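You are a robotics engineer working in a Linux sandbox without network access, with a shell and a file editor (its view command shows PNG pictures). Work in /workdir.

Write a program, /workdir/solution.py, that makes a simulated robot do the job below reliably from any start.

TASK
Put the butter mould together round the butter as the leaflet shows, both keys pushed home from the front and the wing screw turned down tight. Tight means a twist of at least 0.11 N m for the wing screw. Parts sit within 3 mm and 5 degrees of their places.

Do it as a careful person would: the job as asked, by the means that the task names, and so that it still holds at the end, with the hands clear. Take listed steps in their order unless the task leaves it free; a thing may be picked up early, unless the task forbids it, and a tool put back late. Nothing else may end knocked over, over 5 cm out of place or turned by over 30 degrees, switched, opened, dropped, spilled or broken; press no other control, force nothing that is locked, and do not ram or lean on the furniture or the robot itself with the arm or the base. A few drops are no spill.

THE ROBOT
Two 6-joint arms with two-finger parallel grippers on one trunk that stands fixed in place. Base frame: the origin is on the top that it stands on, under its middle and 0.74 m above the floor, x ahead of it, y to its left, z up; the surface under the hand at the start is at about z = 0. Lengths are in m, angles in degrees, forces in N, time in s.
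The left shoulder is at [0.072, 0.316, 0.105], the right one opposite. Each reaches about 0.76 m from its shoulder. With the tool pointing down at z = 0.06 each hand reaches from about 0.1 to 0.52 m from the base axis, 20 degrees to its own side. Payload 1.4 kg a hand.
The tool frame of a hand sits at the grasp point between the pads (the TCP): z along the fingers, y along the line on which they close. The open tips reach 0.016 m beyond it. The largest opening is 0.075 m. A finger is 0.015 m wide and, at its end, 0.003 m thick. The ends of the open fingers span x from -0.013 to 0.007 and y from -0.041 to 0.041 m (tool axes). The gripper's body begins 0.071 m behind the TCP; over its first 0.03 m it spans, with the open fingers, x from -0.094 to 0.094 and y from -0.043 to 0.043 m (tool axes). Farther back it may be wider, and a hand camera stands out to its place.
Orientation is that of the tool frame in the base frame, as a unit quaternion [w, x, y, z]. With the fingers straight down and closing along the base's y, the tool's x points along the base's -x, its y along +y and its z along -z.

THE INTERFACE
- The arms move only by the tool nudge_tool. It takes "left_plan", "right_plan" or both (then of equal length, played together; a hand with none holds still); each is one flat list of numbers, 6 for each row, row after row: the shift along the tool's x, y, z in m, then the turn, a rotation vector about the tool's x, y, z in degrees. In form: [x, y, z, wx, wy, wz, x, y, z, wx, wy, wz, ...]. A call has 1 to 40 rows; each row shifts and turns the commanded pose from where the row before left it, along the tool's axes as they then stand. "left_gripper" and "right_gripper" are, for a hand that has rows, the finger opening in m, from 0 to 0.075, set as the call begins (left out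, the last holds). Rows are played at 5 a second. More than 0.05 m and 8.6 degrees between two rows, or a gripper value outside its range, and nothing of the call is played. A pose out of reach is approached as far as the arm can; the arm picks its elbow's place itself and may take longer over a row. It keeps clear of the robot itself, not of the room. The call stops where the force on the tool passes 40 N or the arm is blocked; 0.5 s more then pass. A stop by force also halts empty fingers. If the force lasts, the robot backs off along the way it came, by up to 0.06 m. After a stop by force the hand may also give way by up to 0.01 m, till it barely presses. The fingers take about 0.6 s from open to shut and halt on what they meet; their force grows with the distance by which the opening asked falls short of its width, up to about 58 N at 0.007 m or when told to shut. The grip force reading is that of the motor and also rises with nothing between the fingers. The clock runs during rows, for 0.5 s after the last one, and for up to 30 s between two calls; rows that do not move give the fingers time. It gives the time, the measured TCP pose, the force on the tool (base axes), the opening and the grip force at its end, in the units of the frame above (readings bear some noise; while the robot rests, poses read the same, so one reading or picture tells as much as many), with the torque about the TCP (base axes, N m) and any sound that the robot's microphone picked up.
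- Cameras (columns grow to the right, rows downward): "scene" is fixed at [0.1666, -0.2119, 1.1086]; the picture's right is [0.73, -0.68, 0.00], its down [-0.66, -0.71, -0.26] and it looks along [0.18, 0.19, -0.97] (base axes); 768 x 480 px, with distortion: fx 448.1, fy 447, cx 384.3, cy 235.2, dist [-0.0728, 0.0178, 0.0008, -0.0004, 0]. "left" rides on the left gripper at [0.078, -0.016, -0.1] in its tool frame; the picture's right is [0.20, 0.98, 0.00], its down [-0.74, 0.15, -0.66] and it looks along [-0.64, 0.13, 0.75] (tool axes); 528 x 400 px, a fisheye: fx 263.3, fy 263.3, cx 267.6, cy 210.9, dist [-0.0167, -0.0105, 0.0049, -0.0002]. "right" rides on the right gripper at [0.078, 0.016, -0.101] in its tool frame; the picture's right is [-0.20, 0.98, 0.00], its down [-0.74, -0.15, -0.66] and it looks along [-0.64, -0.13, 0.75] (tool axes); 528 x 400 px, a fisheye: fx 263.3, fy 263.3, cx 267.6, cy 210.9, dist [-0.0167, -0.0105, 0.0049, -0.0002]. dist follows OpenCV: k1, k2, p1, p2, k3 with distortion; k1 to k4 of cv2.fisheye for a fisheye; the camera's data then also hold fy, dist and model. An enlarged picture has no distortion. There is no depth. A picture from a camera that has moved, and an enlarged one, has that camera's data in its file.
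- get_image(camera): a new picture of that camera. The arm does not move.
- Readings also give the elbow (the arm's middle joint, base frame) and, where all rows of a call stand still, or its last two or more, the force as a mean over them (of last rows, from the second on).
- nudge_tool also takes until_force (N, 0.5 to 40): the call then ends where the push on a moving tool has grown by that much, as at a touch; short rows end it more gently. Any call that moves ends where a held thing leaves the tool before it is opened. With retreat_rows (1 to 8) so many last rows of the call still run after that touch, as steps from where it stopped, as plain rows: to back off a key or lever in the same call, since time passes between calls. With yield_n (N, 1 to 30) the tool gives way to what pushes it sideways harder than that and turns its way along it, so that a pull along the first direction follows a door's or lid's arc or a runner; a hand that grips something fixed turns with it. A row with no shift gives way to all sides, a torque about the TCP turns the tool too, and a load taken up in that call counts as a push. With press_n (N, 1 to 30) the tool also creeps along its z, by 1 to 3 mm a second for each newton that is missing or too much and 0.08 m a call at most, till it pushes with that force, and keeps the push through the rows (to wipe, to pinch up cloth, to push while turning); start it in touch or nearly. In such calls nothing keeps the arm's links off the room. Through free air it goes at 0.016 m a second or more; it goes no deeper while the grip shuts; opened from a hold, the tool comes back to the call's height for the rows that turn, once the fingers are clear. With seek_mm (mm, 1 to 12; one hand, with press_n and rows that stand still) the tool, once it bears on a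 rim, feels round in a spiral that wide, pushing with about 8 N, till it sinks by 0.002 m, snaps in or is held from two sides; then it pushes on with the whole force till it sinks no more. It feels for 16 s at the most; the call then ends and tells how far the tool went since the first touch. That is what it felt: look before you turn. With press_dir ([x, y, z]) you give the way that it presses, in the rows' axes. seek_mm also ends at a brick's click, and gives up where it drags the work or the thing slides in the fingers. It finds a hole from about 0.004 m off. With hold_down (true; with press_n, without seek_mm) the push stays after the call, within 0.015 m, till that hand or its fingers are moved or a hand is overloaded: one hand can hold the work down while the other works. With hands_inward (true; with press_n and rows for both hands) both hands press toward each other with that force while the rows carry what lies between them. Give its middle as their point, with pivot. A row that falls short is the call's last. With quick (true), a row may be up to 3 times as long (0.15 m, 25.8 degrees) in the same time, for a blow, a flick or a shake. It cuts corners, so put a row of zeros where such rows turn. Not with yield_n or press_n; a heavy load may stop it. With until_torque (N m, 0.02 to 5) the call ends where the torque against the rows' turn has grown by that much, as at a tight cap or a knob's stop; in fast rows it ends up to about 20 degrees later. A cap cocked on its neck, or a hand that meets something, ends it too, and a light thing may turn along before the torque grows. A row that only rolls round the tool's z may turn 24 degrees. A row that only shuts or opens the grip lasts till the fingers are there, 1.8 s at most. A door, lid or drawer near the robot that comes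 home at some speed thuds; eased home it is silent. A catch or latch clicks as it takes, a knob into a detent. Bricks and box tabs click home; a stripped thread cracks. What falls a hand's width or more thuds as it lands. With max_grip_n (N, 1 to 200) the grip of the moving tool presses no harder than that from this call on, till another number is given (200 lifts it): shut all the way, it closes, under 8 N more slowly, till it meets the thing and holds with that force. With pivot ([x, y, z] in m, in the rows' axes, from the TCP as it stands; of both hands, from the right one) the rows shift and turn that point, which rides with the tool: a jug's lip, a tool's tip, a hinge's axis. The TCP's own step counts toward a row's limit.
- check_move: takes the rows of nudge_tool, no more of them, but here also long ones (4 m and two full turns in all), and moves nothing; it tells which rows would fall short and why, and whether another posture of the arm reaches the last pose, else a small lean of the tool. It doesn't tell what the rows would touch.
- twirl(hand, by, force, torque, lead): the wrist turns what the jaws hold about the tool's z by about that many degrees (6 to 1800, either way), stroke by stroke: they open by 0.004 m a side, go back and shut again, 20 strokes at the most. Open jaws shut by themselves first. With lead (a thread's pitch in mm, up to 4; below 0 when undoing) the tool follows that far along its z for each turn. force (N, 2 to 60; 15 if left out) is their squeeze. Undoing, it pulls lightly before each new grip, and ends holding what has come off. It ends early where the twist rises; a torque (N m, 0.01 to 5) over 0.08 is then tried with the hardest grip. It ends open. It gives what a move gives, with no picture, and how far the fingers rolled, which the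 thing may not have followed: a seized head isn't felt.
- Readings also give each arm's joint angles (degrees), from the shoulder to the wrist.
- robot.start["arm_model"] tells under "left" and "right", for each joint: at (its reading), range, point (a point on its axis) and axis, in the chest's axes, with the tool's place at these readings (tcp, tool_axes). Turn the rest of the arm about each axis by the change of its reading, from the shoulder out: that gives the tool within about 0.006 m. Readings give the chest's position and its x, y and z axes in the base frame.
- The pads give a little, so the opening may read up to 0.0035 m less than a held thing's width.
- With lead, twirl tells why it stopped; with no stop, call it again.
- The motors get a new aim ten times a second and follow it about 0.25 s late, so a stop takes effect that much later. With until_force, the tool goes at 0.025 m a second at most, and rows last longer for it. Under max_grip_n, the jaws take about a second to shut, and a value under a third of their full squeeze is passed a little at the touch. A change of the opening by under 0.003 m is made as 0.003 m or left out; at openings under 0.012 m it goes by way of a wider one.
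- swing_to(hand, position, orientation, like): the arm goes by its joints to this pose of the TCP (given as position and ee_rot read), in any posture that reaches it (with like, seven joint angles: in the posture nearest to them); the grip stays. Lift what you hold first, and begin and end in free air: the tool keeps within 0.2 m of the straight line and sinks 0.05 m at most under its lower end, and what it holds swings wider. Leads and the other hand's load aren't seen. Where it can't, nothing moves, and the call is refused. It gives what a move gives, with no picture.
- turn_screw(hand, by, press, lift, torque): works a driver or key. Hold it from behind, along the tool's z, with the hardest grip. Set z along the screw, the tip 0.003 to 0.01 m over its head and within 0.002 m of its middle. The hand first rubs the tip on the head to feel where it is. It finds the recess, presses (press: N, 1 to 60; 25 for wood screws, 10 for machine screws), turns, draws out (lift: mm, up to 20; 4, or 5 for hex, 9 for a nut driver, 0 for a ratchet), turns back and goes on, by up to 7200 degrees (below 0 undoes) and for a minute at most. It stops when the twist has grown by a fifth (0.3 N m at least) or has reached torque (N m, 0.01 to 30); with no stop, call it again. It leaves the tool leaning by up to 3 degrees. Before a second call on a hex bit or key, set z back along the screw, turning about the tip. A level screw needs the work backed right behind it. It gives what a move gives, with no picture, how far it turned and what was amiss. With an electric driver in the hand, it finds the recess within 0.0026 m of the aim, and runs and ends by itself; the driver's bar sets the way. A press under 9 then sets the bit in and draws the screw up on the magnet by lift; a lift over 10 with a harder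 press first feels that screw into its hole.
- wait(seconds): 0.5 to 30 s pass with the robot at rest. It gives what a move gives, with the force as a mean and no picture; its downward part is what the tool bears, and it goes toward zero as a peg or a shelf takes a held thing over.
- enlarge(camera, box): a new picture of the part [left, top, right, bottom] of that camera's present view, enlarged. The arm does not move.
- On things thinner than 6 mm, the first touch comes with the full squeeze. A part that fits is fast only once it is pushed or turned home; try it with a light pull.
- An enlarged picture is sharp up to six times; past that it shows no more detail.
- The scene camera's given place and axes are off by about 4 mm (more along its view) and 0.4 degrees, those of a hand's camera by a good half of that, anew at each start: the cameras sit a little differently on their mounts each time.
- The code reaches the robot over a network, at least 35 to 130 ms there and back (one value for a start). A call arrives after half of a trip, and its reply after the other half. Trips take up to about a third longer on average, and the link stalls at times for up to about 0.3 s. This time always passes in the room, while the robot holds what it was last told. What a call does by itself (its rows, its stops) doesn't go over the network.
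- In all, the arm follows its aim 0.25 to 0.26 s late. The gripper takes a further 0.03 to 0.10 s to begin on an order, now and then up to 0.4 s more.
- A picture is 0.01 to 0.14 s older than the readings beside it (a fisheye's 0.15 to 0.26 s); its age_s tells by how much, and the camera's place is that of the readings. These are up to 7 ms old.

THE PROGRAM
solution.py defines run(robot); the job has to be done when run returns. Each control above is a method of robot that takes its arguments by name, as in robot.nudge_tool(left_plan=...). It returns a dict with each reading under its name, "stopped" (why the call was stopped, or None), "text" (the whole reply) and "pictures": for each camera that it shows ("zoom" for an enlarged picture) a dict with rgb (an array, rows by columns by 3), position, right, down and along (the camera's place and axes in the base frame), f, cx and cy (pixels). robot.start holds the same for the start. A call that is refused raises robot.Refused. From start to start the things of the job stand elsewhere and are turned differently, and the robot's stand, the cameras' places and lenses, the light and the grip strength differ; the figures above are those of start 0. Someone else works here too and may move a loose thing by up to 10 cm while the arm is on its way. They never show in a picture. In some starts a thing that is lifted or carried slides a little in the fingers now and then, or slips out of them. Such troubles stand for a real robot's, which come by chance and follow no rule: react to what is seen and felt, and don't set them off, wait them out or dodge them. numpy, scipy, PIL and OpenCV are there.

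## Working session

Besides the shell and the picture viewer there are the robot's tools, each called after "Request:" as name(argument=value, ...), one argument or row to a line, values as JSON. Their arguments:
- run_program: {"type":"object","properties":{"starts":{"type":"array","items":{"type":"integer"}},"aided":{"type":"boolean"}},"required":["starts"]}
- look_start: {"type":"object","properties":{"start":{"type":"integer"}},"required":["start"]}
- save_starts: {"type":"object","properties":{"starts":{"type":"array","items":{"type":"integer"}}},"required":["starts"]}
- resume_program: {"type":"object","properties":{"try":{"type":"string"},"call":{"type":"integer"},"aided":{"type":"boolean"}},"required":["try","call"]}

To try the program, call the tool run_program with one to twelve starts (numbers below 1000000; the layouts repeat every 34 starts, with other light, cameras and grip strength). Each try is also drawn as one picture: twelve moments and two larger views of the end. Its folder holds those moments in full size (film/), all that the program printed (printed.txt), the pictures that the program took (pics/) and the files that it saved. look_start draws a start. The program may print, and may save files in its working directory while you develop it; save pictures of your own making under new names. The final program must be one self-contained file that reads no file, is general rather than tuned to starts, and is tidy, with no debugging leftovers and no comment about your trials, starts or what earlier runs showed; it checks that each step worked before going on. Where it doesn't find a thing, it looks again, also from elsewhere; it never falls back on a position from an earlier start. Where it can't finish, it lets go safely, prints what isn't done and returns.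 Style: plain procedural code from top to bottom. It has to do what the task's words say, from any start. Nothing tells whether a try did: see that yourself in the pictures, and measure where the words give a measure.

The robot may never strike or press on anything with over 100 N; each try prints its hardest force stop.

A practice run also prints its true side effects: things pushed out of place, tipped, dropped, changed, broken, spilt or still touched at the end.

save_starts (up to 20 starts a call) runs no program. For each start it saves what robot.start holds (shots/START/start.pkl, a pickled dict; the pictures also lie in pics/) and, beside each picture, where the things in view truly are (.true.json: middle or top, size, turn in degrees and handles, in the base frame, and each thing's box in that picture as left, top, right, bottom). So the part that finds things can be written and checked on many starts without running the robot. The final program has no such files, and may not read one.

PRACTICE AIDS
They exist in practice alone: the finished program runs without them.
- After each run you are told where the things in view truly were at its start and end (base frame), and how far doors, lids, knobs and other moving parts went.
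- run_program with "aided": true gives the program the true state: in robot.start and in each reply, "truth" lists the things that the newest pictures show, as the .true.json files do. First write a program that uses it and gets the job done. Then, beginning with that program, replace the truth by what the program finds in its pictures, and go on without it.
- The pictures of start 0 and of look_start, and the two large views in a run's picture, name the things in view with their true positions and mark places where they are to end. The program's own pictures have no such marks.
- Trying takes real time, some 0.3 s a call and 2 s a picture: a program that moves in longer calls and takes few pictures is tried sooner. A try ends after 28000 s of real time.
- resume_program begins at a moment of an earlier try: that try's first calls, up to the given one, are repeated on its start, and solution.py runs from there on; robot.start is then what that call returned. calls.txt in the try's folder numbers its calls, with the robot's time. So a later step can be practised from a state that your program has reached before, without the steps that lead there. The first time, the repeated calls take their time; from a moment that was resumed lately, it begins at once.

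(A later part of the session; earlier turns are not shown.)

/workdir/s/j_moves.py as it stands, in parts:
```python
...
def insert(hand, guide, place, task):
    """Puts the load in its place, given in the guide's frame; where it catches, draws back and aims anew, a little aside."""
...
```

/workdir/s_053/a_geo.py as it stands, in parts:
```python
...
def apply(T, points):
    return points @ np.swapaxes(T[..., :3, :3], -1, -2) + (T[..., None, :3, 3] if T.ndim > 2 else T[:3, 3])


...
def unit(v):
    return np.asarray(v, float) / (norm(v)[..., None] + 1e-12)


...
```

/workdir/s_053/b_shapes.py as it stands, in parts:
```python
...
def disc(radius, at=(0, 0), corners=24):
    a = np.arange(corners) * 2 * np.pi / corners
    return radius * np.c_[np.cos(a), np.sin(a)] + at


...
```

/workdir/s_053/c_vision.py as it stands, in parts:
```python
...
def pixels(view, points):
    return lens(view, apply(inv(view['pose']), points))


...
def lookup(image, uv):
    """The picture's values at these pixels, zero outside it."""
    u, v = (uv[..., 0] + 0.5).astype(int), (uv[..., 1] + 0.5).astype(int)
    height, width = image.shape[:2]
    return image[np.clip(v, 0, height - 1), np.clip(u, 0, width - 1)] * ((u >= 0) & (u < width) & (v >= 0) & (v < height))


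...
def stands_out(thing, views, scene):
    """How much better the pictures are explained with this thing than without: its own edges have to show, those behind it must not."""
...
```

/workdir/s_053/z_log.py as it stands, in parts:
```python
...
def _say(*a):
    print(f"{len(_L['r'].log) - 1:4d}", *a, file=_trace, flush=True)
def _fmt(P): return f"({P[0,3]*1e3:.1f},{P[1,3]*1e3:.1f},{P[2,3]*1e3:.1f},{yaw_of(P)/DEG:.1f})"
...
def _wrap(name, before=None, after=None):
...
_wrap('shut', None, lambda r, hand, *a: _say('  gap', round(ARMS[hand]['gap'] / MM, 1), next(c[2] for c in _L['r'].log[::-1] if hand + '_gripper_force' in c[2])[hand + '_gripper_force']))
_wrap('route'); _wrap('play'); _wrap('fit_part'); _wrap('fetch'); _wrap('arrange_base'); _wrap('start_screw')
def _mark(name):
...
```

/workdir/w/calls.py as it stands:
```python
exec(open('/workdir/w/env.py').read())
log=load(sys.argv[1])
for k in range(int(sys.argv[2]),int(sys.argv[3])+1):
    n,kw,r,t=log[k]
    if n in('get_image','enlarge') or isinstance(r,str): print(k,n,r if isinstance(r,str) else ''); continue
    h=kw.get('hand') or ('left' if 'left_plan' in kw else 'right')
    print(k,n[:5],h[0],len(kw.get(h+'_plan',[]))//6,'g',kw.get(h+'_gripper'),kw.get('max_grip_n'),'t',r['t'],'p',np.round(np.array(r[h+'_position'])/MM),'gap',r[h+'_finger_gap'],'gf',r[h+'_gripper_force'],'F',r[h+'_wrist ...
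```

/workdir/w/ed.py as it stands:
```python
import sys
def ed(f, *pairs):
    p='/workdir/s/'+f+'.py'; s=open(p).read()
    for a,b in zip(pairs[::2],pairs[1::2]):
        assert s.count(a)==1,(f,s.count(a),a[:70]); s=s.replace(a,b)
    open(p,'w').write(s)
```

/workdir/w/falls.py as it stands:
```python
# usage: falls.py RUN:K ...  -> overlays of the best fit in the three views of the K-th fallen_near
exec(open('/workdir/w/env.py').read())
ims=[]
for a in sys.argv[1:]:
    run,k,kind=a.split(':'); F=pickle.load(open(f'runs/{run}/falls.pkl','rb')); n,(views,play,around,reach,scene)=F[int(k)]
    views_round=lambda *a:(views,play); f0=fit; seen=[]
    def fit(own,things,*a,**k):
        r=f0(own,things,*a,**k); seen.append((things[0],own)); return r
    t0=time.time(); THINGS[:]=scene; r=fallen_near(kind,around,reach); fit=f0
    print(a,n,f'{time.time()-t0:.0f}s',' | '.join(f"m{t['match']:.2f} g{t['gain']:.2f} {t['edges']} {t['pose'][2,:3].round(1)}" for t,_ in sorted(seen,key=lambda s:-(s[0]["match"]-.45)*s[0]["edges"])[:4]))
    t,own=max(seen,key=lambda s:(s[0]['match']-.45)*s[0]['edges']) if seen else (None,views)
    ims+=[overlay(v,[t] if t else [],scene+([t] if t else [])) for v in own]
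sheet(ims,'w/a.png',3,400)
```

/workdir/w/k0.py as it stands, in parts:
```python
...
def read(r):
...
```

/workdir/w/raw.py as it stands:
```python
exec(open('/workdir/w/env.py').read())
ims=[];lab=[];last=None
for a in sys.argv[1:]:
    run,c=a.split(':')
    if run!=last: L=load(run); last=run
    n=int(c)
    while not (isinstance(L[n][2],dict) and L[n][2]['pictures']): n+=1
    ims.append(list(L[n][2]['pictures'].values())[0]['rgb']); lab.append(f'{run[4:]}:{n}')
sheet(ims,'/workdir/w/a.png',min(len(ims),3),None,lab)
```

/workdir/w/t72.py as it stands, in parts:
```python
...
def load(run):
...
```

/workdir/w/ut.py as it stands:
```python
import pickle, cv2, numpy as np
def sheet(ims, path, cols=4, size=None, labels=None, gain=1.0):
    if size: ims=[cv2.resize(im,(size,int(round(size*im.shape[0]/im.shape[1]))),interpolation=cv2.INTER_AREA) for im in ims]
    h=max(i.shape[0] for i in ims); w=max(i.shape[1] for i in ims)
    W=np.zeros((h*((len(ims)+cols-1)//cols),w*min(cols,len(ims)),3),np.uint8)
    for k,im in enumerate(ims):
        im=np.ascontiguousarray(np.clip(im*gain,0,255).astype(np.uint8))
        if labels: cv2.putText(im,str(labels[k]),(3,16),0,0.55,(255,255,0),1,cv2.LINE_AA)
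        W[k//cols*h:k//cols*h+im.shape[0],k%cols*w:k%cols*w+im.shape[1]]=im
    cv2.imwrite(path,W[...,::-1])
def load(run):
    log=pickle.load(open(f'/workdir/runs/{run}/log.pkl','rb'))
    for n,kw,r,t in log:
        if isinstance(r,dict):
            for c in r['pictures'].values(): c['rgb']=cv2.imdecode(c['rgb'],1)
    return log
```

```bash
cd /workdir; python3 w/raw.py 053_start73:125 053_start73:129 053_start73:135; awk '$1>=96 && $1<=170' runs/053_start73/trace.txt | cut -c1-150; grep -n "printed" s/*.py | cut -c1-220; python3 w/calls.py 053_start76 785 822 | grep -v "get_im\|enlarge" | cut -c1-110 | tail -5;  python3 - <<'E'
exec(open('/workdir/w/env.py').read())
log=load('053_start76')
print([r['left_wrist_torque'][2] for n,kw,r,t in log[775:822] if n=='nudge_tool'])
E
awk '$1>=745 && $1<=820' runs/053_start76/trace.txt | cut -c1-150 | tail -14; grep stroke runs/053_start76/trace.txt
```

```text
  97   look r pattern m0.15/1733 w0.12 shift [-0.9 -1.6  2.6]
  99   look r pattern m0.17/1682 w0.15 shift [-11.   14.8 -10. ]
 101   look r pattern m0.28/1034 w0.27 shift [ 3.2 27.3 -3.2]
 101 TROUBLE pick the pattern is not where it was
 101 STEP recover
 103 found_at_home False
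 121   fallen_near pattern [ 248. -101.   25.] 0.13 (215.7,-67.6,-5.6,-33.7) [0.   0.36 0.93] m0.87/374 gain 0.51
 135   fallen_near pattern [215. -69.   0.] 0.07 (218.4,-68.3,10.6,146.1) [-0.01  0.   -1.  ] m0.89/606 gain 0.53
 135   settled (218.5,-68.3,12.0,146.1) [-0.  0. -1.] False
 135 STEP pattern block+
 135 pick right pattern (218.5,-68.3,12.0,146.1) grip [-36.   0.  -6.] tilt 0 lean 0 SPARE 52 up [-0.  0. -1.]
 139   look r pattern m0.70/322 w0.74 shift [ 0.1 -1.9 -0.7]
 142   look r pattern m0.87/295 w0.89 shift [ 0.8  0.6 -0.8]
 145   look r pattern m0.91/297 w0.92 shift [0.2 0.2 0.1]
 148   look r pattern m0.91/296 w0.92 shift [0.5 0.3 0.2]
 150   gap 51.2 54.3
 154   look r | load m0.90/285 slip [ 0.8  0.4 -0.3] [-0.1 -0.5  0.5]
 154 hand_over right
 158   look r | load m0.91/286 slip [0.8 0.4 0.1] [-0.1 -0.7  0.5]
 162   look l pattern m0.34/1619 w0.32 shift [-1.  -5.  -2.3]
 164   look l pattern m0.40/1656 w0.38 shift [ 7.  -1.4 -7.6]
 166   look l pattern m0.32/1640 w0.30 shift [-4.   1.5  5.8]
 168 TROUBLE hand_over the pattern is not where it was
 168 STEP recover+
 169 set_down (460.0,-25.0,12.0,-30.0) 0
s/b_shapes.py:102:    """Edge samples along a line, such as a printed one or an outline that is always seen from the same side."""
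s/b_shapes.py:110:def shape(colour, prisms, spacing=1.5 * MM, printed=()):
s/b_shapes.py:111:    """A body, with the outlines of what is printed on its top; these count only in close pictures."""
s/b_shapes.py:115:    lines = [edge_samples(prisms, spacing)] + [wire([(x, y, high[2] / MM) for x, y in np.vstack([loop, loop[0]])]) for loop in printed]
s/b_shapes.py:117:    return dict(edges, printed=np.arange(len(edges['points'])) >= len(lines[0]['points']), colour=colour, prisms=prisms, corners=corners,
s/b_shapes.py:145:    'pattern': shape('walnut', [prism(rect(98, 52), 0, 12, bevel=1)], printed=[rect(90.4, 45.1), rect(87.6, 42.4)] + [disc(3.95, at, 16) for at in disc(11.5, corners=8)]),
s/b_shapes.py:156:              colour='robot', printed=np.False_)
s/c_vision.py:153:    too_fine = body['printed'] & (view['f'] * MM < 2.5 * norm(to_eye))
s/d_tumbled.py:36:    edges = np.flatnonzero(~body['printed'] & ~body['smooth'])
818 nudge l 1 g None None t 937.0 p [309. 238. 150.] gap 0.0476 gf 53.6 F [2.7, -1.5, 0.7] 
819 nudge l 1 g None None t 937.8 p [309. 238. 150.] gap 0.0476 gf 54.2 F [0.3, -0.5, -2.1] 
820 swing l 0 g None None t 938.6 p [309. 238. 150.] gap 0.0476 gf 53.8 F [1.0, -0.3, -1.7] 
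821 nudge l 1 g 0.072 None t 939.6 p [310. 238. 150.] gap 0.0718 gf 0.1 F [-0.2, -0.3, 0.3] 
822 nudge l 6 g None None t 941.4 p [312. 238. 200.] gap 0.0718 gf 0.1 F [0.2, 1.7, -2.8] 
[0.13, 0.1, 0.12, 0.11, 0.11, 0.12, 0.08, 0.1, 0.17, 0.3, 0.25, 0.28, 0.28, 0.29, 0.31, 0.31, 0.32, 0.34, 0.37, 0.32, 0.35, 0.38, 0.37, 0.38, 0.32, 0.4, 0.43, 0.4, 0.4, 0.39, 0.39, 0.4, 0.38, 0.44, 0.45, 0.49, 0.45, 0.43, 0.45, 0.46, 0.51, 0.46, 0.47, 0.47, 0.56, 0.04]
 747   look l bar m0.87/323 w0.79 shift [0.3 0.3 0.3] | load m0.80/438 off [-0.6 -0.9 28.1] [-0.1  0.   0.2]
 751   look l bar m0.84/328 w0.77 shift [0.5 0.1 0.4] | load m0.79/428 off [ 0.2  0.4 14.3] [ 0.1 -0.   0. ]
 753   feed [ 0.3  0.2 -1.8]
 755   look l bar m0.83/329 w0.75 shift [ 0.3  0.1 -0.1] | load m0.80/406 off [ 0.5  1.  -0.2] [ 1.3 -0.4  0. ]
 761   look l screw m0.73/381 w0.72 shift [0.5 1.3 0.9] at (-0.5,-0.8,121.7,-124.8)
 761 STEP tighten
 765   look l screw m0.80/326 w0.74 shift [ 1.8  6.3 -1.4] at (-0.2,-0.1,121.5,-124.5)
 768   look l screw m0.79/367 w0.72 shift [ 1.   0.5 -0.5] at (-0.2,-0.0,121.4,-124.6)
 771   look l screw m0.80/370 w0.77 shift [ 0.8 -0.   0.2] at (-0.2,-0.1,121.4,-124.6)
 773   gap 47.6 54.1
 820   stroke True [0.08, 0.1, 0.17, 0.3] 35
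 820   stroke True [0.08, 0.1, 0.17, 0.3] 35
 857   stroke False [0.3, 0.11, 0.11, 0.1] 35
 882   stroke False [0.11, 0.12, 0.07, 0.08] 35
 906   stroke False [0.09, 0.09, 0.12, 0.12] 35
 930   stroke False [0.1, 0.05, 0.08, 0.13] 35
 955   stroke False [0.12, 0.12, 0.14, 0.07] 35
 979   stroke False [0.09, 0.08, 0.15, 0.12] 35
1003   stroke False [0.08, 0.1, 0.13, 0.14] 35
1028   stroke False [0.06, 0.12, 0.09, 0.12] 35
1052   stroke False [0.07, 0.14, 0.07, 0.13] 35
1076   stroke False [0.12, 0.09, 0.11, 0.07] 35
1100   stroke False [0.11, 0.14, 0.11, 0.11] 35
1124   stroke True [0.17, 0.16, 0.13, 0.2] 38
```

View /workdir/w/a.png

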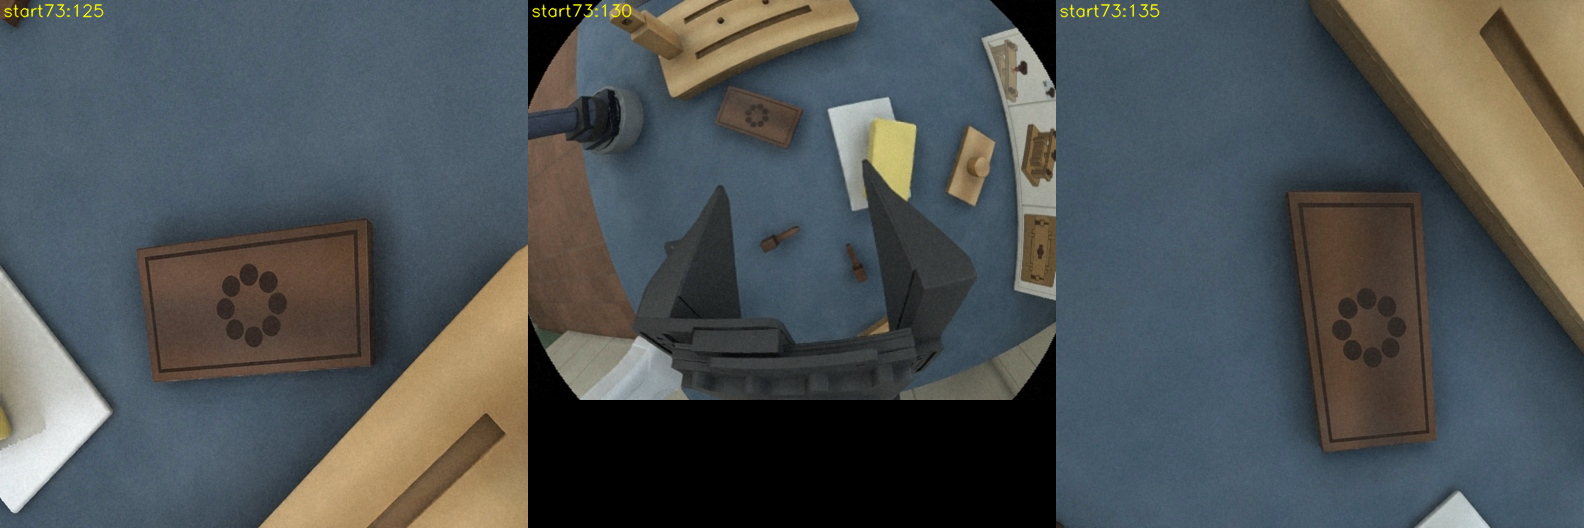

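```bash
cd /workdir; grep -n "^def " s/a_geo.py s/c_vision.py s/d_find.py | cut -c1-150; sed -n '/^def lookup/,/^$/p;/^def in_sight/,/^$/p;/^def disc/,/^$/p' s/*.py
```

```text
s/a_geo.py:16:def shift(x=0.0, y=0.0, z=0.0):
s/a_geo.py:22:def turn(axis, angle):
s/a_geo.py:30:def flat(x, y, yaw):
s/a_geo.py:34:def skew(v):
s/a_geo.py:38:def screw_motion(twist):
s/a_geo.py:47:def step_of(T):
s/a_geo.py:52:def inv(T):
s/a_geo.py:56:def apply(T, points):
s/a_geo.py:60:def norm(v):
s/a_geo.py:64:def unit(v):
s/a_geo.py:68:def yaw_of(T):
s/a_geo.py:72:def level(pose):
s/a_geo.py:76:def wrap(angle):
s/a_geo.py:80:def grid(*axes):
s/a_geo.py:94:def links(hand, q):
s/a_geo.py:104:def forward(hand, q):
s/a_geo.py:108:def joints_for(hand, T):
s/a_geo.py:126:def leeway(q):
s/a_geo.py:131:def joint_twists(hand, q):
s/c_vision.py:15:def lens(view, X):
s/c_vision.py:33:def pixels(view, points):
s/c_vision.py:37:def in_picture(view, uv, border=4):
s/c_vision.py:43:def lookup(image, uv):
s/c_vision.py:50:def tone(view):
s/c_vision.py:56:def yellowness(view):
s/c_vision.py:63:def image_of(view, butter):
s/c_vision.py:67:def table_tone(view):
s/c_vision.py:79:def colours(view):
s/c_vision.py:90:def edge_maps(view, blur, butter):
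s/c_vision.py:103:def edge_support(maps, uv, normals):
s/c_vision.py:109:def edges_across(image, uv, normals, reach):
s/c_vision.py:125:def covers(view, scene):
s/c_vision.py:131:def in_sight(view, points, scene, owner=None):
s/c_vision.py:141:def outline(view, thing, scene, spacing):
s/c_vision.py:162:def freedom(T, shifts, turns):
s/c_vision.py:169:def sliding(thing, shifts, turns):
s/c_vision.py:173:def together(items, twists):
s/c_vision.py:177:def fit(views, fitted, scene, doubts, blurs=(), tolerances=(3, 1.5, 0.8, 0.5)):
s/c_vision.py:204:def rate(thing, terms):
s/c_vision.py:212:def stands_out(thing, views, scene):
s/c_vision.py:223:def searching_step(terms, unknowns, blurs):
s/c_vision.py:237:def refining_step(terms, x, tolerance):
s/d_find.py:11:def on_map(chart, points):
s/d_find.py:15:def resting(kind, attitude):
s/d_find.py:22:def middle_of(thing):
s/d_find.py:27:def unexplained(view, scene):
s/d_find.py:36:def likeness(view, own):
s/d_find.py:42:def colour_evidence(kind, views, scene):
s/d_find.py:51:def colour_score(views, maps, poses, body, ring):
s/d_find.py:63:def candidates(kind, views, scene, attitude, near, count):
s/d_find.py:88:def clearest(views, thing, scene, count):
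s/d_find.py:94:def find(kind, views, scene, attitudes=(UPRIGHT,), near=None, count=4, lean=0.0):
s/d_find.py:110:def spot(kind, views, scene, attitudes=(UPRIGHT,), near=None):
s/d_find.py:119:def chart_table(views):
def disc(radius, at=(0, 0), corners=24):
    a = np.arange(corners) * 2 * np.pi / corners
    return radius * np.c_[np.cos(a), np.sin(a)] + at

def lookup(image, uv):
    """The picture's values at these pixels, zero outside it."""
    u, v = (uv[..., 0] + 0.5).astype(int), (uv[..., 1] + 0.5).astype(int)
    height, width = image.shape[:2]
    return image[np.clip(v, 0, height - 1), np.clip(u, 0, width - 1)] * ((u >= 0) & (u < width) & (v >= 0) & (v < height))

def in_sight(view, points, scene, owner=None):
    """Which points the camera sees; a point that is sunk a little in another thing than its owner still counts."""
    free, eye = in_picture(view, pixels(view, points)), view['pose'][:3, 3]
    for prisms, T in covers(view, scene):
        if free.any():
            lead = 0 if owner and T is owner['pose'] else 4 * MM
            free[free] = ~hidden(prisms, apply(inv(T), points[free] + lead * unit(eye - points[free])), apply(inv(T), eye))
    return free
```

```bash
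cd /workdir; python3 - <<'E'
import sys; sys.path.insert(0,'w')
from ed import ed
ed('k_recover', '''def fallen_near(kind''', '''def flower_on_top(pattern, views):
    """Whether the pictures agree that the flower is on that side of the pattern block which its pose takes for the top."""
    votes = 0
    for view in views:
        facing = unit(apply(inv(pattern['pose']), view['pose'][:3, 3]))[2]
        rings = np.array([np.c_[disc(radius, corners=8), np.full(8, 12 * (facing > 0))] for radius in (11.5, 18.5)]) * MM
        petals, plain = np.median(lookup(view['rgb'].sum(2), pixels(view, apply(pattern['pose'], rings.reshape(-1, 3)))).reshape(2, 8), 1)
        votes += facing * np.sign(0.85 * plain - petals)
    return votes > 0


def fallen_near(kind''',
'''        thing['gain'] = stands_out(thing, own, scene)
''', '''        thing['gain'] = stands_out(thing, own, scene) * (kind != 'pattern' or flower_on_top(thing, own))
''')
E
grep -l "fallen_near pattern" runs/0[45]*/trace.txt | tr '\n' ' '; grep -h "fallen_near pattern" runs/04*/trace.txt | cut -c1-140 | head -20; python3 w/falls.py 053_start73:0:pattern 053_start73:1:pattern 053_start73:2:pattern 053_start73:3:pattern 053_start57:1:pattern
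```

```text
runs/040_start0/trace.txt runs/040_start1/trace.txt runs/040_start18/trace.txt runs/040_start22/trace.txt runs/040_start3/trace.txt runs/040_start6/trace.txt runs/040_start9/trace.txt runs/044_start42/trace.txt runs/044_start44/trace.txt runs/044_start54/trace.txt runs/044_start55/trace.txt runs/044_start56/trace.txt runs/044_start57/trace.txt runs/045_start57/trace.txt runs/045_start75/trace.txt runs/053_start57/trace.txt runs/053_start73/trace.txt   98   fallen_near pattern [175.  39.  25.] 0.13 (173.3,41.0,-2.5,123.8) [0.07 0.11 0.99] m0.88/349 new 0.24
 110   fallen_near pattern [174.  41.   3.] 0.07 (175.9,36.7,3.7,124.1) [ 0. -0.  1.] m0.96/3244 new 0.28
 170   fallen_near pattern [217. -12.  25.] 0.13 (214.7,-9.5,2.6,121.5) [ 0.01 -0.01  1.  ] m0.91/357 new 0.41
 186   fallen_near pattern [215. -10.   9.] 0.07 (214.2,-10.9,2.1,121.3) [-0.  0.  1.] m0.88/645 new 0.38
 173   fallen_near pattern [264.  76.  25.] 0.13 (265.7,78.0,15.4,-38.9) [-0.06  0.03 -1.  ] m0.90/326 new 0.38
 187   fallen_near pattern [265.  78.   9.] 0.07 (264.0,76.4,3.9,-39.6) [ 0.01 -0.02  1.  ] m0.87/1752 new 0.29
 147   fallen_near pattern [197. 260.  25.] 0.13 (259.7,328.6,36.1,-176.6) [0.05 0.77 0.64] m0.67/299 new 0.15
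 161   fallen_near pattern [260. 333.  40.] 0.07 (203.1,260.8,-0.2,-52.1) [-0.01 -0.    1.  ] m0.95/953 new 0.13
 407   fallen_near pattern [235. 251.  25.] 0.13 (232.9,254.1,7.9,-179.5) [ 0.   -0.01  1.  ] m0.87/369 new 0.34
 419   fallen_near pattern [233. 254.  14.] 0.07 (234.9,254.7,1.3,-0.3) [ 0.02 -0.05  1.  ] m0.81/571 new 0.32
 102   fallen_near pattern [459.  25.  25.] 0.13 (458.0,18.7,3.8,-146.5) [0.06 0.03 1.  ] m0.91/353 new 0.36
 114   fallen_near pattern [458.  19.  10.] 0.07 (462.9,17.6,-8.0,34.0) [-0.01  0.02  1.  ] m0.90/661 new 0.31
 132   fallen_near pattern [173.  86.  25.] 0.13 (181.0,71.3,0.1,109.6) [ 0.01  0.1  -1.  ] m0.89/332 new 0.35
 144   fallen_near pattern [182.  72.  -6.] 0.07 (181.7,68.4,1.5,109.8) [0.01 0.01 1.  ] m0.95/2122 new 0.31
 129   fallen_near pattern [ 212. -128.   25.] 0.13 (209.4,-132.5,13.8,111.2) [ 0.1  -0.03 -0.99] m0.87/361 new 0.43
 141   fallen_near pattern [ 209. -132.    8.] 0.07 (209.4,-129.3,4.5,111.2) [ 0.02 -0.08  1.  ] m0.90/1930 new 0.35
 111   fallen_near pattern [508. -36.  25.] 0.13 (491.8,-72.6,10.4,64.3) [-0.02  0.   -1.  ] m0.88/428 gain 0.57
 129   fallen_near pattern [492. -73.   4.] 0.07 (491.3,-73.2,2.4,64.8) [-0. -0.  1.] m0.96/1561 gain 0.56
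 133   fallen_near pattern [ 273. -184.   25.] 0.13 (265.8,-189.0,6.9,-21.4) [-0.03 -0.03  1.  ] m0.92/366 gain 0.55
 149   fallen_near pattern [ 266. -189.   13.] 0.07 (261.7,-188.6,7.6,158.6) [-0.    0.01  1.  ] m0.88/1241 gain 0.55
053_start73:0:pattern 122 19s m0.85 g0.53 374 [-0.1 -0.1  1. ] | m0.86 g0.00 362 [ 0.  -0.3 -1. ] | m0.86 g0.53 362 [0.  0.3 1. ] | m0.84 g0.00 372 [-0.  0. -1.]
053_start73:1:pattern 136 13s m0.89 g0.53 606 [-0.  0.  1.] | m0.89 g0.00 604 [-0.  0. -1.] | m0.88 g0.00 607 [-0. -0. -1.] | m0.84 g0.52 603 [-0. -0.  1.]
053_start73:2:pattern 195 16s m0.88 g0.00 362 [-0.1  0.  -1. ] | m0.87 g0.53 364 [-0.1 -0.   1. ]
053_start73:3:pattern 211 10s m0.90 g0.54 656 [ 0. -0.  1.] | m0.90 g0.00 649 [ 0.  0. -1.]
053_start57:1:pattern 103 10s m0.89 g0.55 1613 [-0.  0.  1.] | m0.84 g0.00 541 [-0.  0. -1.]
```

```bash
cd /workdir; python3 - <<'E'
s=open('s/z_log.py').read()
s=s.replace("_wrap('route');","_wrap('push_home', lambda key, base, task: _say('push_home', _fmt(inv(base['pose']) @ key['pose']))); _wrap('route');")
open('s/z_log.py','w').write(s)
E
./mk; echo "STEPS[9]['let_go'][:] = 0.006" >> solution.py
```

```text
(no output)
```

Request:
run_program(
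  starts=[82,83,84,85,86,87,88,89,90,91],
)

```text
start 82: the program ran to its end; ended at 1187 s after 1036 calls; force stops 0; side effects: none; picture: runs/056_start82/film.png
truly, at the start (base frame, m): mould base middle [0.464, 0.195, 0.078], turned 20.0 degrees; pattern block middle [0.274, -0.072, 0.006], turned -87.0 degrees; block of butter middle [0.408, -0.049, 0.021], turned -100.0 degrees; pressing block middle [0.414, -0.252, 0.017], turned -153.0 degrees; long side middle [0.343, 0.457, 0.037], turned -99.0 degrees; end board middle [0.264, 0.469, 0.033], turned -99.0 degrees; wooden key middle [0.276, -0.199, 0.009], turned 161.0 degrees; long side middle [0.383, 0.451, 0.037], turned -99.0 degrees; end board middle [0.304, 0.463, 0.033], turned -99.0 degrees; wooden key middle [0.342, -0.335, 0.009], turned 63.0 degrees; bridge bar middle [0.19, 0.1, 0.008], turned 43.0 degrees; wing screw middle [0.424, 0.445, 0.032], turned -99.0 degrees; drying block middle [0.345, 0.457, 0.01], turned -99.0 degrees; leaflet middle [0.625, -0.229, 0.133], turned -99.0 degrees; butter slab middle [0.408, -0.049, 0.003], turned -100.0 degrees
truly, at the end (base frame, m): mould base middle [0.313, 0.172, 0.078], turned -69.0 degrees; block of butter middle [0.312, 0.172, 0.06], turned -69.0 degrees; pressing block middle [0.314, 0.172, 0.093], turned -69.0 degrees; end board middle [0.334, 0.121, 0.06], turned -159.0 degrees; wooden key middle [0.348, 0.078, 0.142], turned -69.0 degrees; long side middle [0.284, 0.16, 0.056], turned 112.0 degrees; end board middle [0.293, 0.223, 0.06], turned -159.0 degrees; bridge bar middle [0.313, 0.172, 0.125], turned 111.0 degrees; wing screw middle [0.313, 0.172, 0.138], turned -129.0 degrees; drying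 block middle [0.344, 0.457, 0.01], turned -99.0 degrees; butter slab middle [0.408, -0.049, 0.003], turned -100.0 degrees
calls 1037 real s 1882 cpu 84 rss 426

start 83: the program ran to its end; ended at 1356 s after 1126 calls; force stops 0; side effects: none; picture: runs/056_start83/film.png
truly, at the start (base frame, m): mould base middle [0.445, 0.181, 0.078], turned -95.0 degrees; pattern block middle [0.231, 0.005, 0.006], turned -111.0 degrees; block of butter middle [0.405, -0.085, 0.021], turned -90.0 degrees; pressing block middle [0.509, -0.141, 0.017], turned 5.0 degrees; long side middle [0.434, 0.45, 0.037], turned -106.0 degrees; end board middle [0.357, 0.471, 0.033], turned -106.0 degrees; wooden key middle [0.237, -0.1, 0.009], turned 75.0 degrees; long side middle [0.473, 0.439, 0.037], turned -106.0 degrees; end board middle [0.396, 0.46, 0.033], turned -106.0 degrees; wooden key middle [0.354, -0.224, 0.009], turned -106.0 degrees; bridge bar middle [0.174, 0.17, 0.008], turned -171.0 degrees; wing screw middle [0.513, 0.427, 0.032], turned -106.0 degrees; drying block middle [0.436, 0.449, 0.01], turned -106.0 degrees; butter slab middle [0.405, -0.085, 0.003], turned -90.0 degrees; leaflet middle [0.686, -0.17, 0.133], turned -87.0 degrees
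truly, at the end (base frame, m): mould base middle [0.279, 0.241, 0.078], turned 127.0 degrees; pressing block middle [0.278, 0.241, 0.093], turned -54.0 degrees; long side middle [0.253, 0.222, 0.056], turned 126.0 degrees; end board middle [0.246, 0.286, 0.06], turned -144.0 degrees; wooden key middle [0.221, 0.322, 0.142], turned 126.0 degrees; end board middle [0.311, 0.197, 0.06], turned -144.0 degrees; wooden key middle [0.339, 0.161, 0.142], turned 127.0 degrees; bridge bar middle [0.279, 0.241, 0.125], turned -54.0 degrees; wing screw middle [0.279, 0.241, 0.138], turned -114.0 degrees; drying block middle [0.435, 0.449, 0.01], turned -106.0 degrees; butter slab middle [0.405, -0.085, 0.003], turned -90.0 degrees
calls 1127 real s 2067 cpu 128 rss 426

start 84: the program ran to its end; ended at 1126 s after 1016 calls; force stops 0; side effects: none; picture: runs/056_start84/film.png
truly, at the start (base frame, m): mould base middle [0.385, 0.25, 0.078], turned -92.0 degrees; pattern block middle [0.193, -0.026, 0.006], turned -122.0 degrees; block of butter middle [0.454, 0.031, 0.021], turned -61.0 degrees; pressing block middle [0.434, -0.139, 0.017], turned 131.0 degrees; long side middle [0.433, 0.53, 0.037], turned -121.0 degrees; end board middle [0.364, 0.571, 0.033], turned -121.0 degrees; wooden key middle [0.319, -0.073, 0.009], turned -162.0 degrees; long side middle [0.468, 0.51, 0.037], turned -121.0 degrees; end board middle [0.399, 0.551, 0.033], turned -121.0 degrees; wooden key middle [0.316, -0.188, 0.009], turned 34.0 degrees; bridge bar middle [0.197, 0.279, 0.008], turned -98.0 degrees; wing screw middle [0.504, 0.489, 0.032], turned -121.0 degrees; drying block middle [0.435, 0.53, 0.01], turned -121.0 degrees; leaflet middle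 [0.678, -0.122, 0.133], turned -98.0 degrees; butter slab middle [0.454, 0.031, 0.003], turned -61.0 degrees
truly, at the end (base frame, m): mould base middle [0.361, 0.252, 0.078], turned -120.0 degrees; block of butter middle [0.362, 0.251, 0.06], turned -120.0 degrees; pressing block middle [0.363, 0.251, 0.093], turned -120.0 degrees; end board middle [0.334, 0.203, 0.06], turned 150.0 degrees; wooden key middle [0.309, 0.166, 0.142], turned -125.0 degrees; long side middle [0.334, 0.267, 0.056], turned -120.0 degrees; end board middle [0.39, 0.298, 0.06], turned 150.0 degrees; wooden key middle [0.411, 0.339, 0.142], turned -120.0 degrees; bridge bar middle [0.361, 0.252, 0.125], turned -120.0 degrees; wing screw middle [0.361, 0.252, 0.138], turned 174.0 degrees; drying block middle [0.434, 0.53, 0.01], turned -121.0 degrees
calls 1017 real s 1868 cpu 83 rss 418

start 85: the program ran to its end; ended at 1940 s after 1280 calls; force stops 0; side effects: mould screw is still touched; picture: runs/056_start85/film.png
truly, at the start (base frame, m): mould base middle [0.393, 0.189, 0.078], turned 87.0 degrees; pattern block middle [0.194, 0.049, 0.006], turned -66.0 degrees; block of butter middle [0.397, -0.047, 0.021], turned 44.0 degrees; pressing block middle [0.495, -0.008, 0.017], turned 84.0 degrees; long side middle [0.368, 0.475, 0.037], turned -85.0 degrees; end board middle [0.288, 0.468, 0.033], turned -85.0 degrees; wooden key middle [0.222, -0.07, 0.009], turned -63.0 degrees; long side middle [0.407, 0.478, 0.037], turned -85.0 degrees; end board middle [0.328, 0.471, 0.033], turned -85.0 degrees; wooden key middle [0.286, -0.232, 0.009], turned -121.0 degrees; bridge bar middle [0.171, 0.244, 0.008], turned 92.0 degrees; wing screw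 middle [0.476, 0.551, 0.027], turned 175.0 degrees; drying block middle [0.369, 0.475, 0.01], turned -85.0 degrees; butter slab middle [0.38, -0.037, 0.003], turned -91.0 degrees; leaflet middle [0.656, -0.001, 0.133], turned -95.0 degrees
truly, at the end (base frame, m): mould base middle [0.34, 0.206, 0.078], turned 99.0 degrees; pressing block middle [0.341, 0.205, 0.093], turned 99.0 degrees; long side middle [0.309, 0.201, 0.056], turned 99.0 degrees; end board middle [0.331, 0.261, 0.06], turned -171.0 degrees; wooden key middle [0.325, 0.304, 0.142], turned 99.0 degrees; long side middle [0.372, 0.211, 0.056], turned 99.0 degrees; end board middle [0.348, 0.151, 0.06], turned -171.0 degrees; wooden key middle [0.357, 0.107, 0.142], turned 99.0 degrees; bridge bar middle [0.341, 0.205, 0.125], turned -81.0 degrees; wing screw middle [0.108, 0.329, 0.019], turned -127.0 degrees; drying block middle [0.369, 0.475, 0.01], turned -85.0 degrees; butter slab middle [0.38, -0.037, 0.003], turned -91.0 degrees
Stopped because the screw cannot be found. Not done: wing screw, tightening the wing screw.
calls 1281 real s 2404 cpu 229 rss 646

start 86: the program ran to its end; ended at 1321 s after 1125 calls; force stops 0; side effects: none; picture: runs/056_start86/film.png
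truly, at the start (base frame, m): mould base middle [0.497, 0.334, 0.078], turned -2.0 degrees; pattern block middle [0.214, 0.036, 0.006], turned 109.0 degrees; block of butter middle [0.377, 0.047, 0.021], turned -80.0 degrees; pressing block middle [0.405, -0.109, 0.017], turned -173.0 degrees; long side middle [0.292, 0.525, 0.037], turned -87.0 degrees; end board middle [0.212, 0.521, 0.033], turned -87.0 degrees; wooden key middle [0.255, -0.058, 0.009], turned -96.0 degrees; long side middle [0.332, 0.526, 0.037], turned -87.0 degrees; end board middle [0.252, 0.523, 0.033], turned -87.0 degrees; wooden key middle [0.289, -0.211, 0.009], turned 54.0 degrees; bridge bar middle [0.204, 0.261, 0.008], turned 118.0 degrees; wing screw middle [0.405, 0.195, 0.013], turned 47.0 degrees; butter slab middle [0.377, 0.047, 0.003], turned -80.0 degrees; leaflet middle [0.585, -0.083, 0.133], turned -94.0 degrees; drying block middle [0.293, 0.525, 0.01], turned -87.0 degrees
truly, at the end (base frame, m): mould base middle [0.302, 0.276, 0.078], turned 29.0 degrees; pressing block middle [0.303, 0.276, 0.093], turned -151.0 degrees; long side middle [0.287, 0.304, 0.056], turned -151.0 degrees; end board middle [0.35, 0.303, 0.06], turned 119.0 degrees; wooden key middle [0.391, 0.323, 0.142], turned 30.0 degrees; long side middle [0.317, 0.248, 0.056], turned -151.0 degrees; end board middle [0.253, 0.249, 0.06], turned 119.0 degrees; wooden key middle [0.216, 0.226, 0.142], turned 29.0 degrees; bridge bar middle [0.303, 0.276, 0.125], turned -151.0 degrees; wing screw middle [0.303, 0.276, 0.138], turned 29.0 degrees; drying block middle [0.293, 0.524, 0.01], turned -87.0 degrees; butter slab middle [0.377, 0.047, 0.003], turned -80.0 degrees
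calls 1126 real s 2056 cpu 86 rss 426

start 87: the program ran to its end; ended at 1362 s after 1158 calls; force stops 0; side effects: none; picture: runs/056_start87/film.png
truly, at the start (base frame, m): mould base middle [0.461, 0.206, 0.078], turned 5.0 degrees; pattern block middle [0.495, -0.071, 0.006], turned -85.0 degrees; block of butter middle [0.415, -0.13, 0.021], turned 90.0 degrees; pressing block middle [0.479, -0.233, 0.017], turned 171.0 degrees; long side middle [0.4, 0.443, 0.037], turned -115.0 degrees; end board middle [0.328, 0.477, 0.033], turned -115.0 degrees; wooden key middle [0.369, -0.219, 0.009], turned 121.0 degrees; long side middle [0.436, 0.426, 0.037], turned -115.0 degrees; end board middle [0.364, 0.46, 0.033], turned -115.0 degrees; wooden key middle [0.25, -0.235, 0.009], turned -178.0 degrees; bridge bar middle [0.177, 0.006, 0.008], turned 53.0 degrees; wing screw middle [0.474, 0.409, 0.032], turned -115.0 degrees; drying block middle [0.401, 0.443, 0.01], turned -115.0 degrees; butter slab middle [0.406, -0.081, 0.003], turned -93.0 degrees; leaflet middle [0.709, -0.11, 0.133], turned -85.0 degrees
truly, at the end (base frame, m): mould base middle [0.324, 0.208, 0.078], turned -54.0 degrees; block of butter middle [0.324, 0.207, 0.06], turned -54.0 degrees; pressing block middle [0.323, 0.207, 0.093], turned 126.0 degrees; long side middle [0.349, 0.227, 0.056], turned 126.0 degrees; end board middle [0.356, 0.163, 0.06], turned -144.0 degrees; wooden key middle [0.264, 0.289, 0.142], turned -54.0 degrees; long side middle [0.298, 0.189, 0.056], turned 126.0 degrees; end board middle [0.29, 0.253, 0.06], turned -144.0 degrees; wooden key middle [0.38, 0.126, 0.142], turned -54.0 degrees; bridge bar middle [0.324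, 0.208, 0.125], turned 126.0 degrees; wing screw middle [0.324, 0.208, 0.138], turned -115.0 degrees; drying block middle [0.401, 0.443, 0.01], turned -115.0 degrees; butter slab middle [0.406, -0.081, 0.003], turned -93.0 degrees
calls 1159 real s 2144 cpu 112 rss 458

start 88: the program ran to its end; ended at 1146 s after 982 calls; force stops 0; side effects: none; picture: runs/056_start88/film.png
truly, at the start (base frame, m): mould base middle [0.446, 0.222, 0.078], turned 177.0 degrees; pattern block middle [0.195, 0.21, 0.006], turned 129.0 degrees; block of butter middle [0.272, -0.099, 0.021], turned 167.0 degrees; pressing block middle [0.412, -0.12, 0.017], turned -144.0 degrees; long side middle [0.411, 0.452, 0.037], turned -114.0 degrees; end board middle [0.338, 0.484, 0.033], turned -114.0 degrees; wooden key middle [0.157, -0.196, 0.009], turned -128.0 degrees; long side middle [0.447, 0.436, 0.037], turned -114.0 degrees; end board middle [0.374, 0.468, 0.033], turned -114.0 degrees; wooden key middle [0.267, -0.26, 0.009], turned 95.0 degrees; bridge bar middle [0.337, 0.044, 0.008], turned 172.0 degrees; wing screw middle [0.486, 0.419, 0.032], turned -114.0 degrees; drying block middle [0.412, 0.451, 0.01], turned -114.0 degrees; butter slab middle [0.291, -0.097, 0.003], turned -95.0 degrees; leaflet middle [0.593, -0.121, 0.133], turned -89.0 degrees
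truly, at the end (base frame, m): mould base middle [0.284, 0.278, 0.078], turned 137.0 degrees; pressing block middle [0.284, 0.278, 0.093], turned -43.0 degrees; long side middle [0.262, 0.255, 0.056], turned 137.0 degrees; end board middle [0.244, 0.316, 0.06], turned -133.0 degrees; wooden key middle [0.213, 0.348, 0.142], turned 136.0 degrees; long side middle [0.306, 0.302, 0.056], turned 137.0 degrees; end board middle [0.323, 0.241, 0.06], turned -133.0 degrees; wooden key middle [0.358, 0.21, 0.142], turned 137.0 degrees; bridge bar middle [0.284, 0.278, 0.125], turned 136.0 degrees; wing screw middle [0.284, 0.278, 0.138], turned -103.0 degrees; drying block middle [0.412, 0.451, 0.01], turned -114.0 degrees; butter slab middle [0.291, -0.097, 0.003], turned -95.0 degrees
calls 983 real s 1800 cpu 75 rss 442

start 89: the program ran to its end; ended at 1195 s after 1036 calls; force stops 0; side effects: none; picture: runs/056_start89/film.png
truly, at the start (base frame, m): mould base middle [0.425, 0.203, 0.078], turned 179.0 degrees; pattern block middle [0.19, 0.315, 0.006], turned -120.0 degrees; block of butter middle [0.405, 0.015, 0.021], turned -90.0 degrees; pressing block middle [0.532, 0.065, 0.017], turned -144.0 degrees; long side middle [0.352, 0.549, 0.037], turned -107.0 degrees; end board middle [0.275, 0.573, 0.033], turned -107.0 degrees; wooden key middle [0.306, 0.046, 0.009], turned 80.0 degrees; long side middle [0.39, 0.537, 0.037], turned -107.0 degrees; end board middle [0.314, 0.561, 0.033], turned -107.0 degrees; wooden key middle [0.336, -0.151, 0.009], turned 103.0 degrees; bridge bar middle [0.561, 0.374, 0.008], turned 178.0 degrees; wing screw middle [0.43, 0.524, 0.032], turned -107.0 degrees; drying block middle [0.353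, 0.548, 0.01], turned -107.0 degrees; butter slab middle [0.405, 0.015, 0.003], turned -90.0 degrees; leaflet middle [0.716, -0.063, 0.133], turned -89.0 degrees
truly, at the end (base frame, m): mould base middle [0.31, 0.194, 0.078], turned 31.0 degrees; block of butter middle [0.309, 0.194, 0.06], turned 32.0 degrees; pressing block middle [0.31, 0.193, 0.093], turned -149.0 degrees; long side middle [0.294, 0.221, 0.056], turned -149.0 degrees; end board middle [0.357, 0.221, 0.06], turned 121.0 degrees; wooden key middle [0.397, 0.244, 0.142], turned 31.0 degrees; long side middle [0.327, 0.166, 0.056], turned -149.0 degrees; end board middle [0.263, 0.165, 0.06], turned 121.0 degrees; wooden key middle [0.226, 0.141, 0.142], turned 31.0 degrees; bridge bar middle [0.311, 0.194, 0.125], turned -149.0 degrees; wing screw middle [0.311, 0.194, 0.138], turned -119.0 degrees; drying block middle [0.353, 0.548, 0.01], turned -108.0 degrees
calls 1037 real s 1900 cpu 100 rss 416

start 90: the program ran to its end; ended at 1349 s after 1165 calls; force stops 0; side effects: none; picture: runs/056_start90/film.png
truly, at the start (base frame, m): mould base middle [0.517, 0.242, 0.078], turned 1.0 degrees; pattern block middle [0.187, 0.233, 0.006], turned -52.0 degrees; block of butter middle [0.396, -0.098, 0.021], turned -87.0 degrees; pressing block middle [0.539, 0.063, 0.017], turned 92.0 degrees; long side middle [0.311, 0.429, 0.037], turned -89.0 degrees; end board middle [0.231, 0.428, 0.033], turned -89.0 degrees; wooden key middle [0.262, -0.031, 0.009], turned 132.0 degrees; long side middle [0.351, 0.43, 0.037], turned -89.0 degrees; end board middle [0.271, 0.429, 0.033], turned -89.0 degrees; wooden key middle [0.22, -0.166, 0.009], turned 83.0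 degrees; bridge bar middle [0.245, 0.09, 0.008], turned -166.0 degrees; wing screw middle [0.442, 0.103, 0.013], turned 110.0 degrees; drying block middle [0.312, 0.429, 0.01], turned -89.0 degrees; butter slab middle [0.396, -0.098, 0.003], turned -87.0 degrees; leaflet middle [0.708, -0.159, 0.133], turned -90.0 degrees
truly, at the end (base frame, m): mould base middle [0.229, 0.121, 0.078], turned 33.0 degrees; pressing block middle [0.227, 0.122, 0.093], turned 33.0 degrees; end board middle [0.274, 0.151, 0.06], turned 123.0 degrees; wooden key middle [0.313, 0.173, 0.142], turned 33.0 degrees; long side middle [0.246, 0.094, 0.056], turned -147.0 degrees; end board middle [0.181, 0.091, 0.06], turned 123.0 degrees; wooden key middle [0.145, 0.065, 0.142], turned 33.0 degrees; bridge bar middle [0.228, 0.12, 0.125], turned -147.0 degrees; wing screw middle [0.228, 0.12, 0.138], turned 63.0 degrees; drying block middle [0.312, 0.429, 0.01], turned -89.0 degrees; butter slab middle [0.396, -0.098, 0.003], turned -87.0 degrees
calls 1166 real s 2145 cpu 139 rss 426

start 91: the program ran to its end; ended at 1420 s after 1245 calls; force stops 0; side effects: none; picture: runs/056_start91/film.png
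truly, at the start (base frame, m): mould base middle [0.426, -0.151, 0.078], turned 89.0 degrees; pattern block middle [0.099, -0.449, 0.006], turned -149.0 degrees; block of butter middle [0.333, -0.378, 0.021], turned -88.0 degrees; pressing block middle [0.458, -0.493, 0.017], turned -5.0 degrees; long side middle [0.362, 0.12, 0.037], turned -83.0 degrees; end board middle [0.282, 0.11, 0.033], turned -83.0 degrees; wooden key middle [0.231, -0.484, 0.009], turned -64.0 degrees; long side middle [0.401, 0.125, 0.037], turned -83.0 degrees; end board middle [0.322, 0.115, 0.033], turned -83.0 degrees; wooden key middle [0.29, -0.561, 0.009], turned -64.0 degrees; bridge bar middle [0.218, -0.133, 0.008], turned -136.0 degrees; wing screw middle [0.443, 0.13, 0.032], turned -83.0 degrees; butter slab middle [0.333, -0.378, 0.003], turned -88.0 degrees; drying block middle [0.363, 0.12, 0.01], turned -83.0 degrees; leaflet middle [0.658, -0.345, 0.133], turned -81.0 degrees
truly, at the end (base frame, m): mould base middle [0.232, -0.104, 0.078], turned 138.0 degrees; pressing block middle [0.233, -0.103, 0.093], turned -42.0 degrees; long side middle [0.211, -0.128, 0.056], turned -42.0 degrees; end board middle [0.192, -0.067, 0.06], turned 48.0 degrees; wooden key middle [0.308, -0.169, 0.142], turned 135.0 degrees; long side middle [0.254, -0.08, 0.056], turned -42.0 degrees; end board middle [0.274, -0.14, 0.06], turned -132.0 degrees; wooden key middle [0.16, -0.034, 0.142], turned 138.0 degrees; bridge bar middle [0.232, -0.103, 0.125], turned 138.0 degrees; wing screw middle [0.232, -0.103, 0.138], turned 59.0 degrees; butter slab middle [0.333, -0.378, 0.003], turned -88.0 degrees; drying block middle [0.362, 0.12, 0.01], turned -83.0 degrees
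calls 1246 real s 2277 cpu 111 rss 418
```

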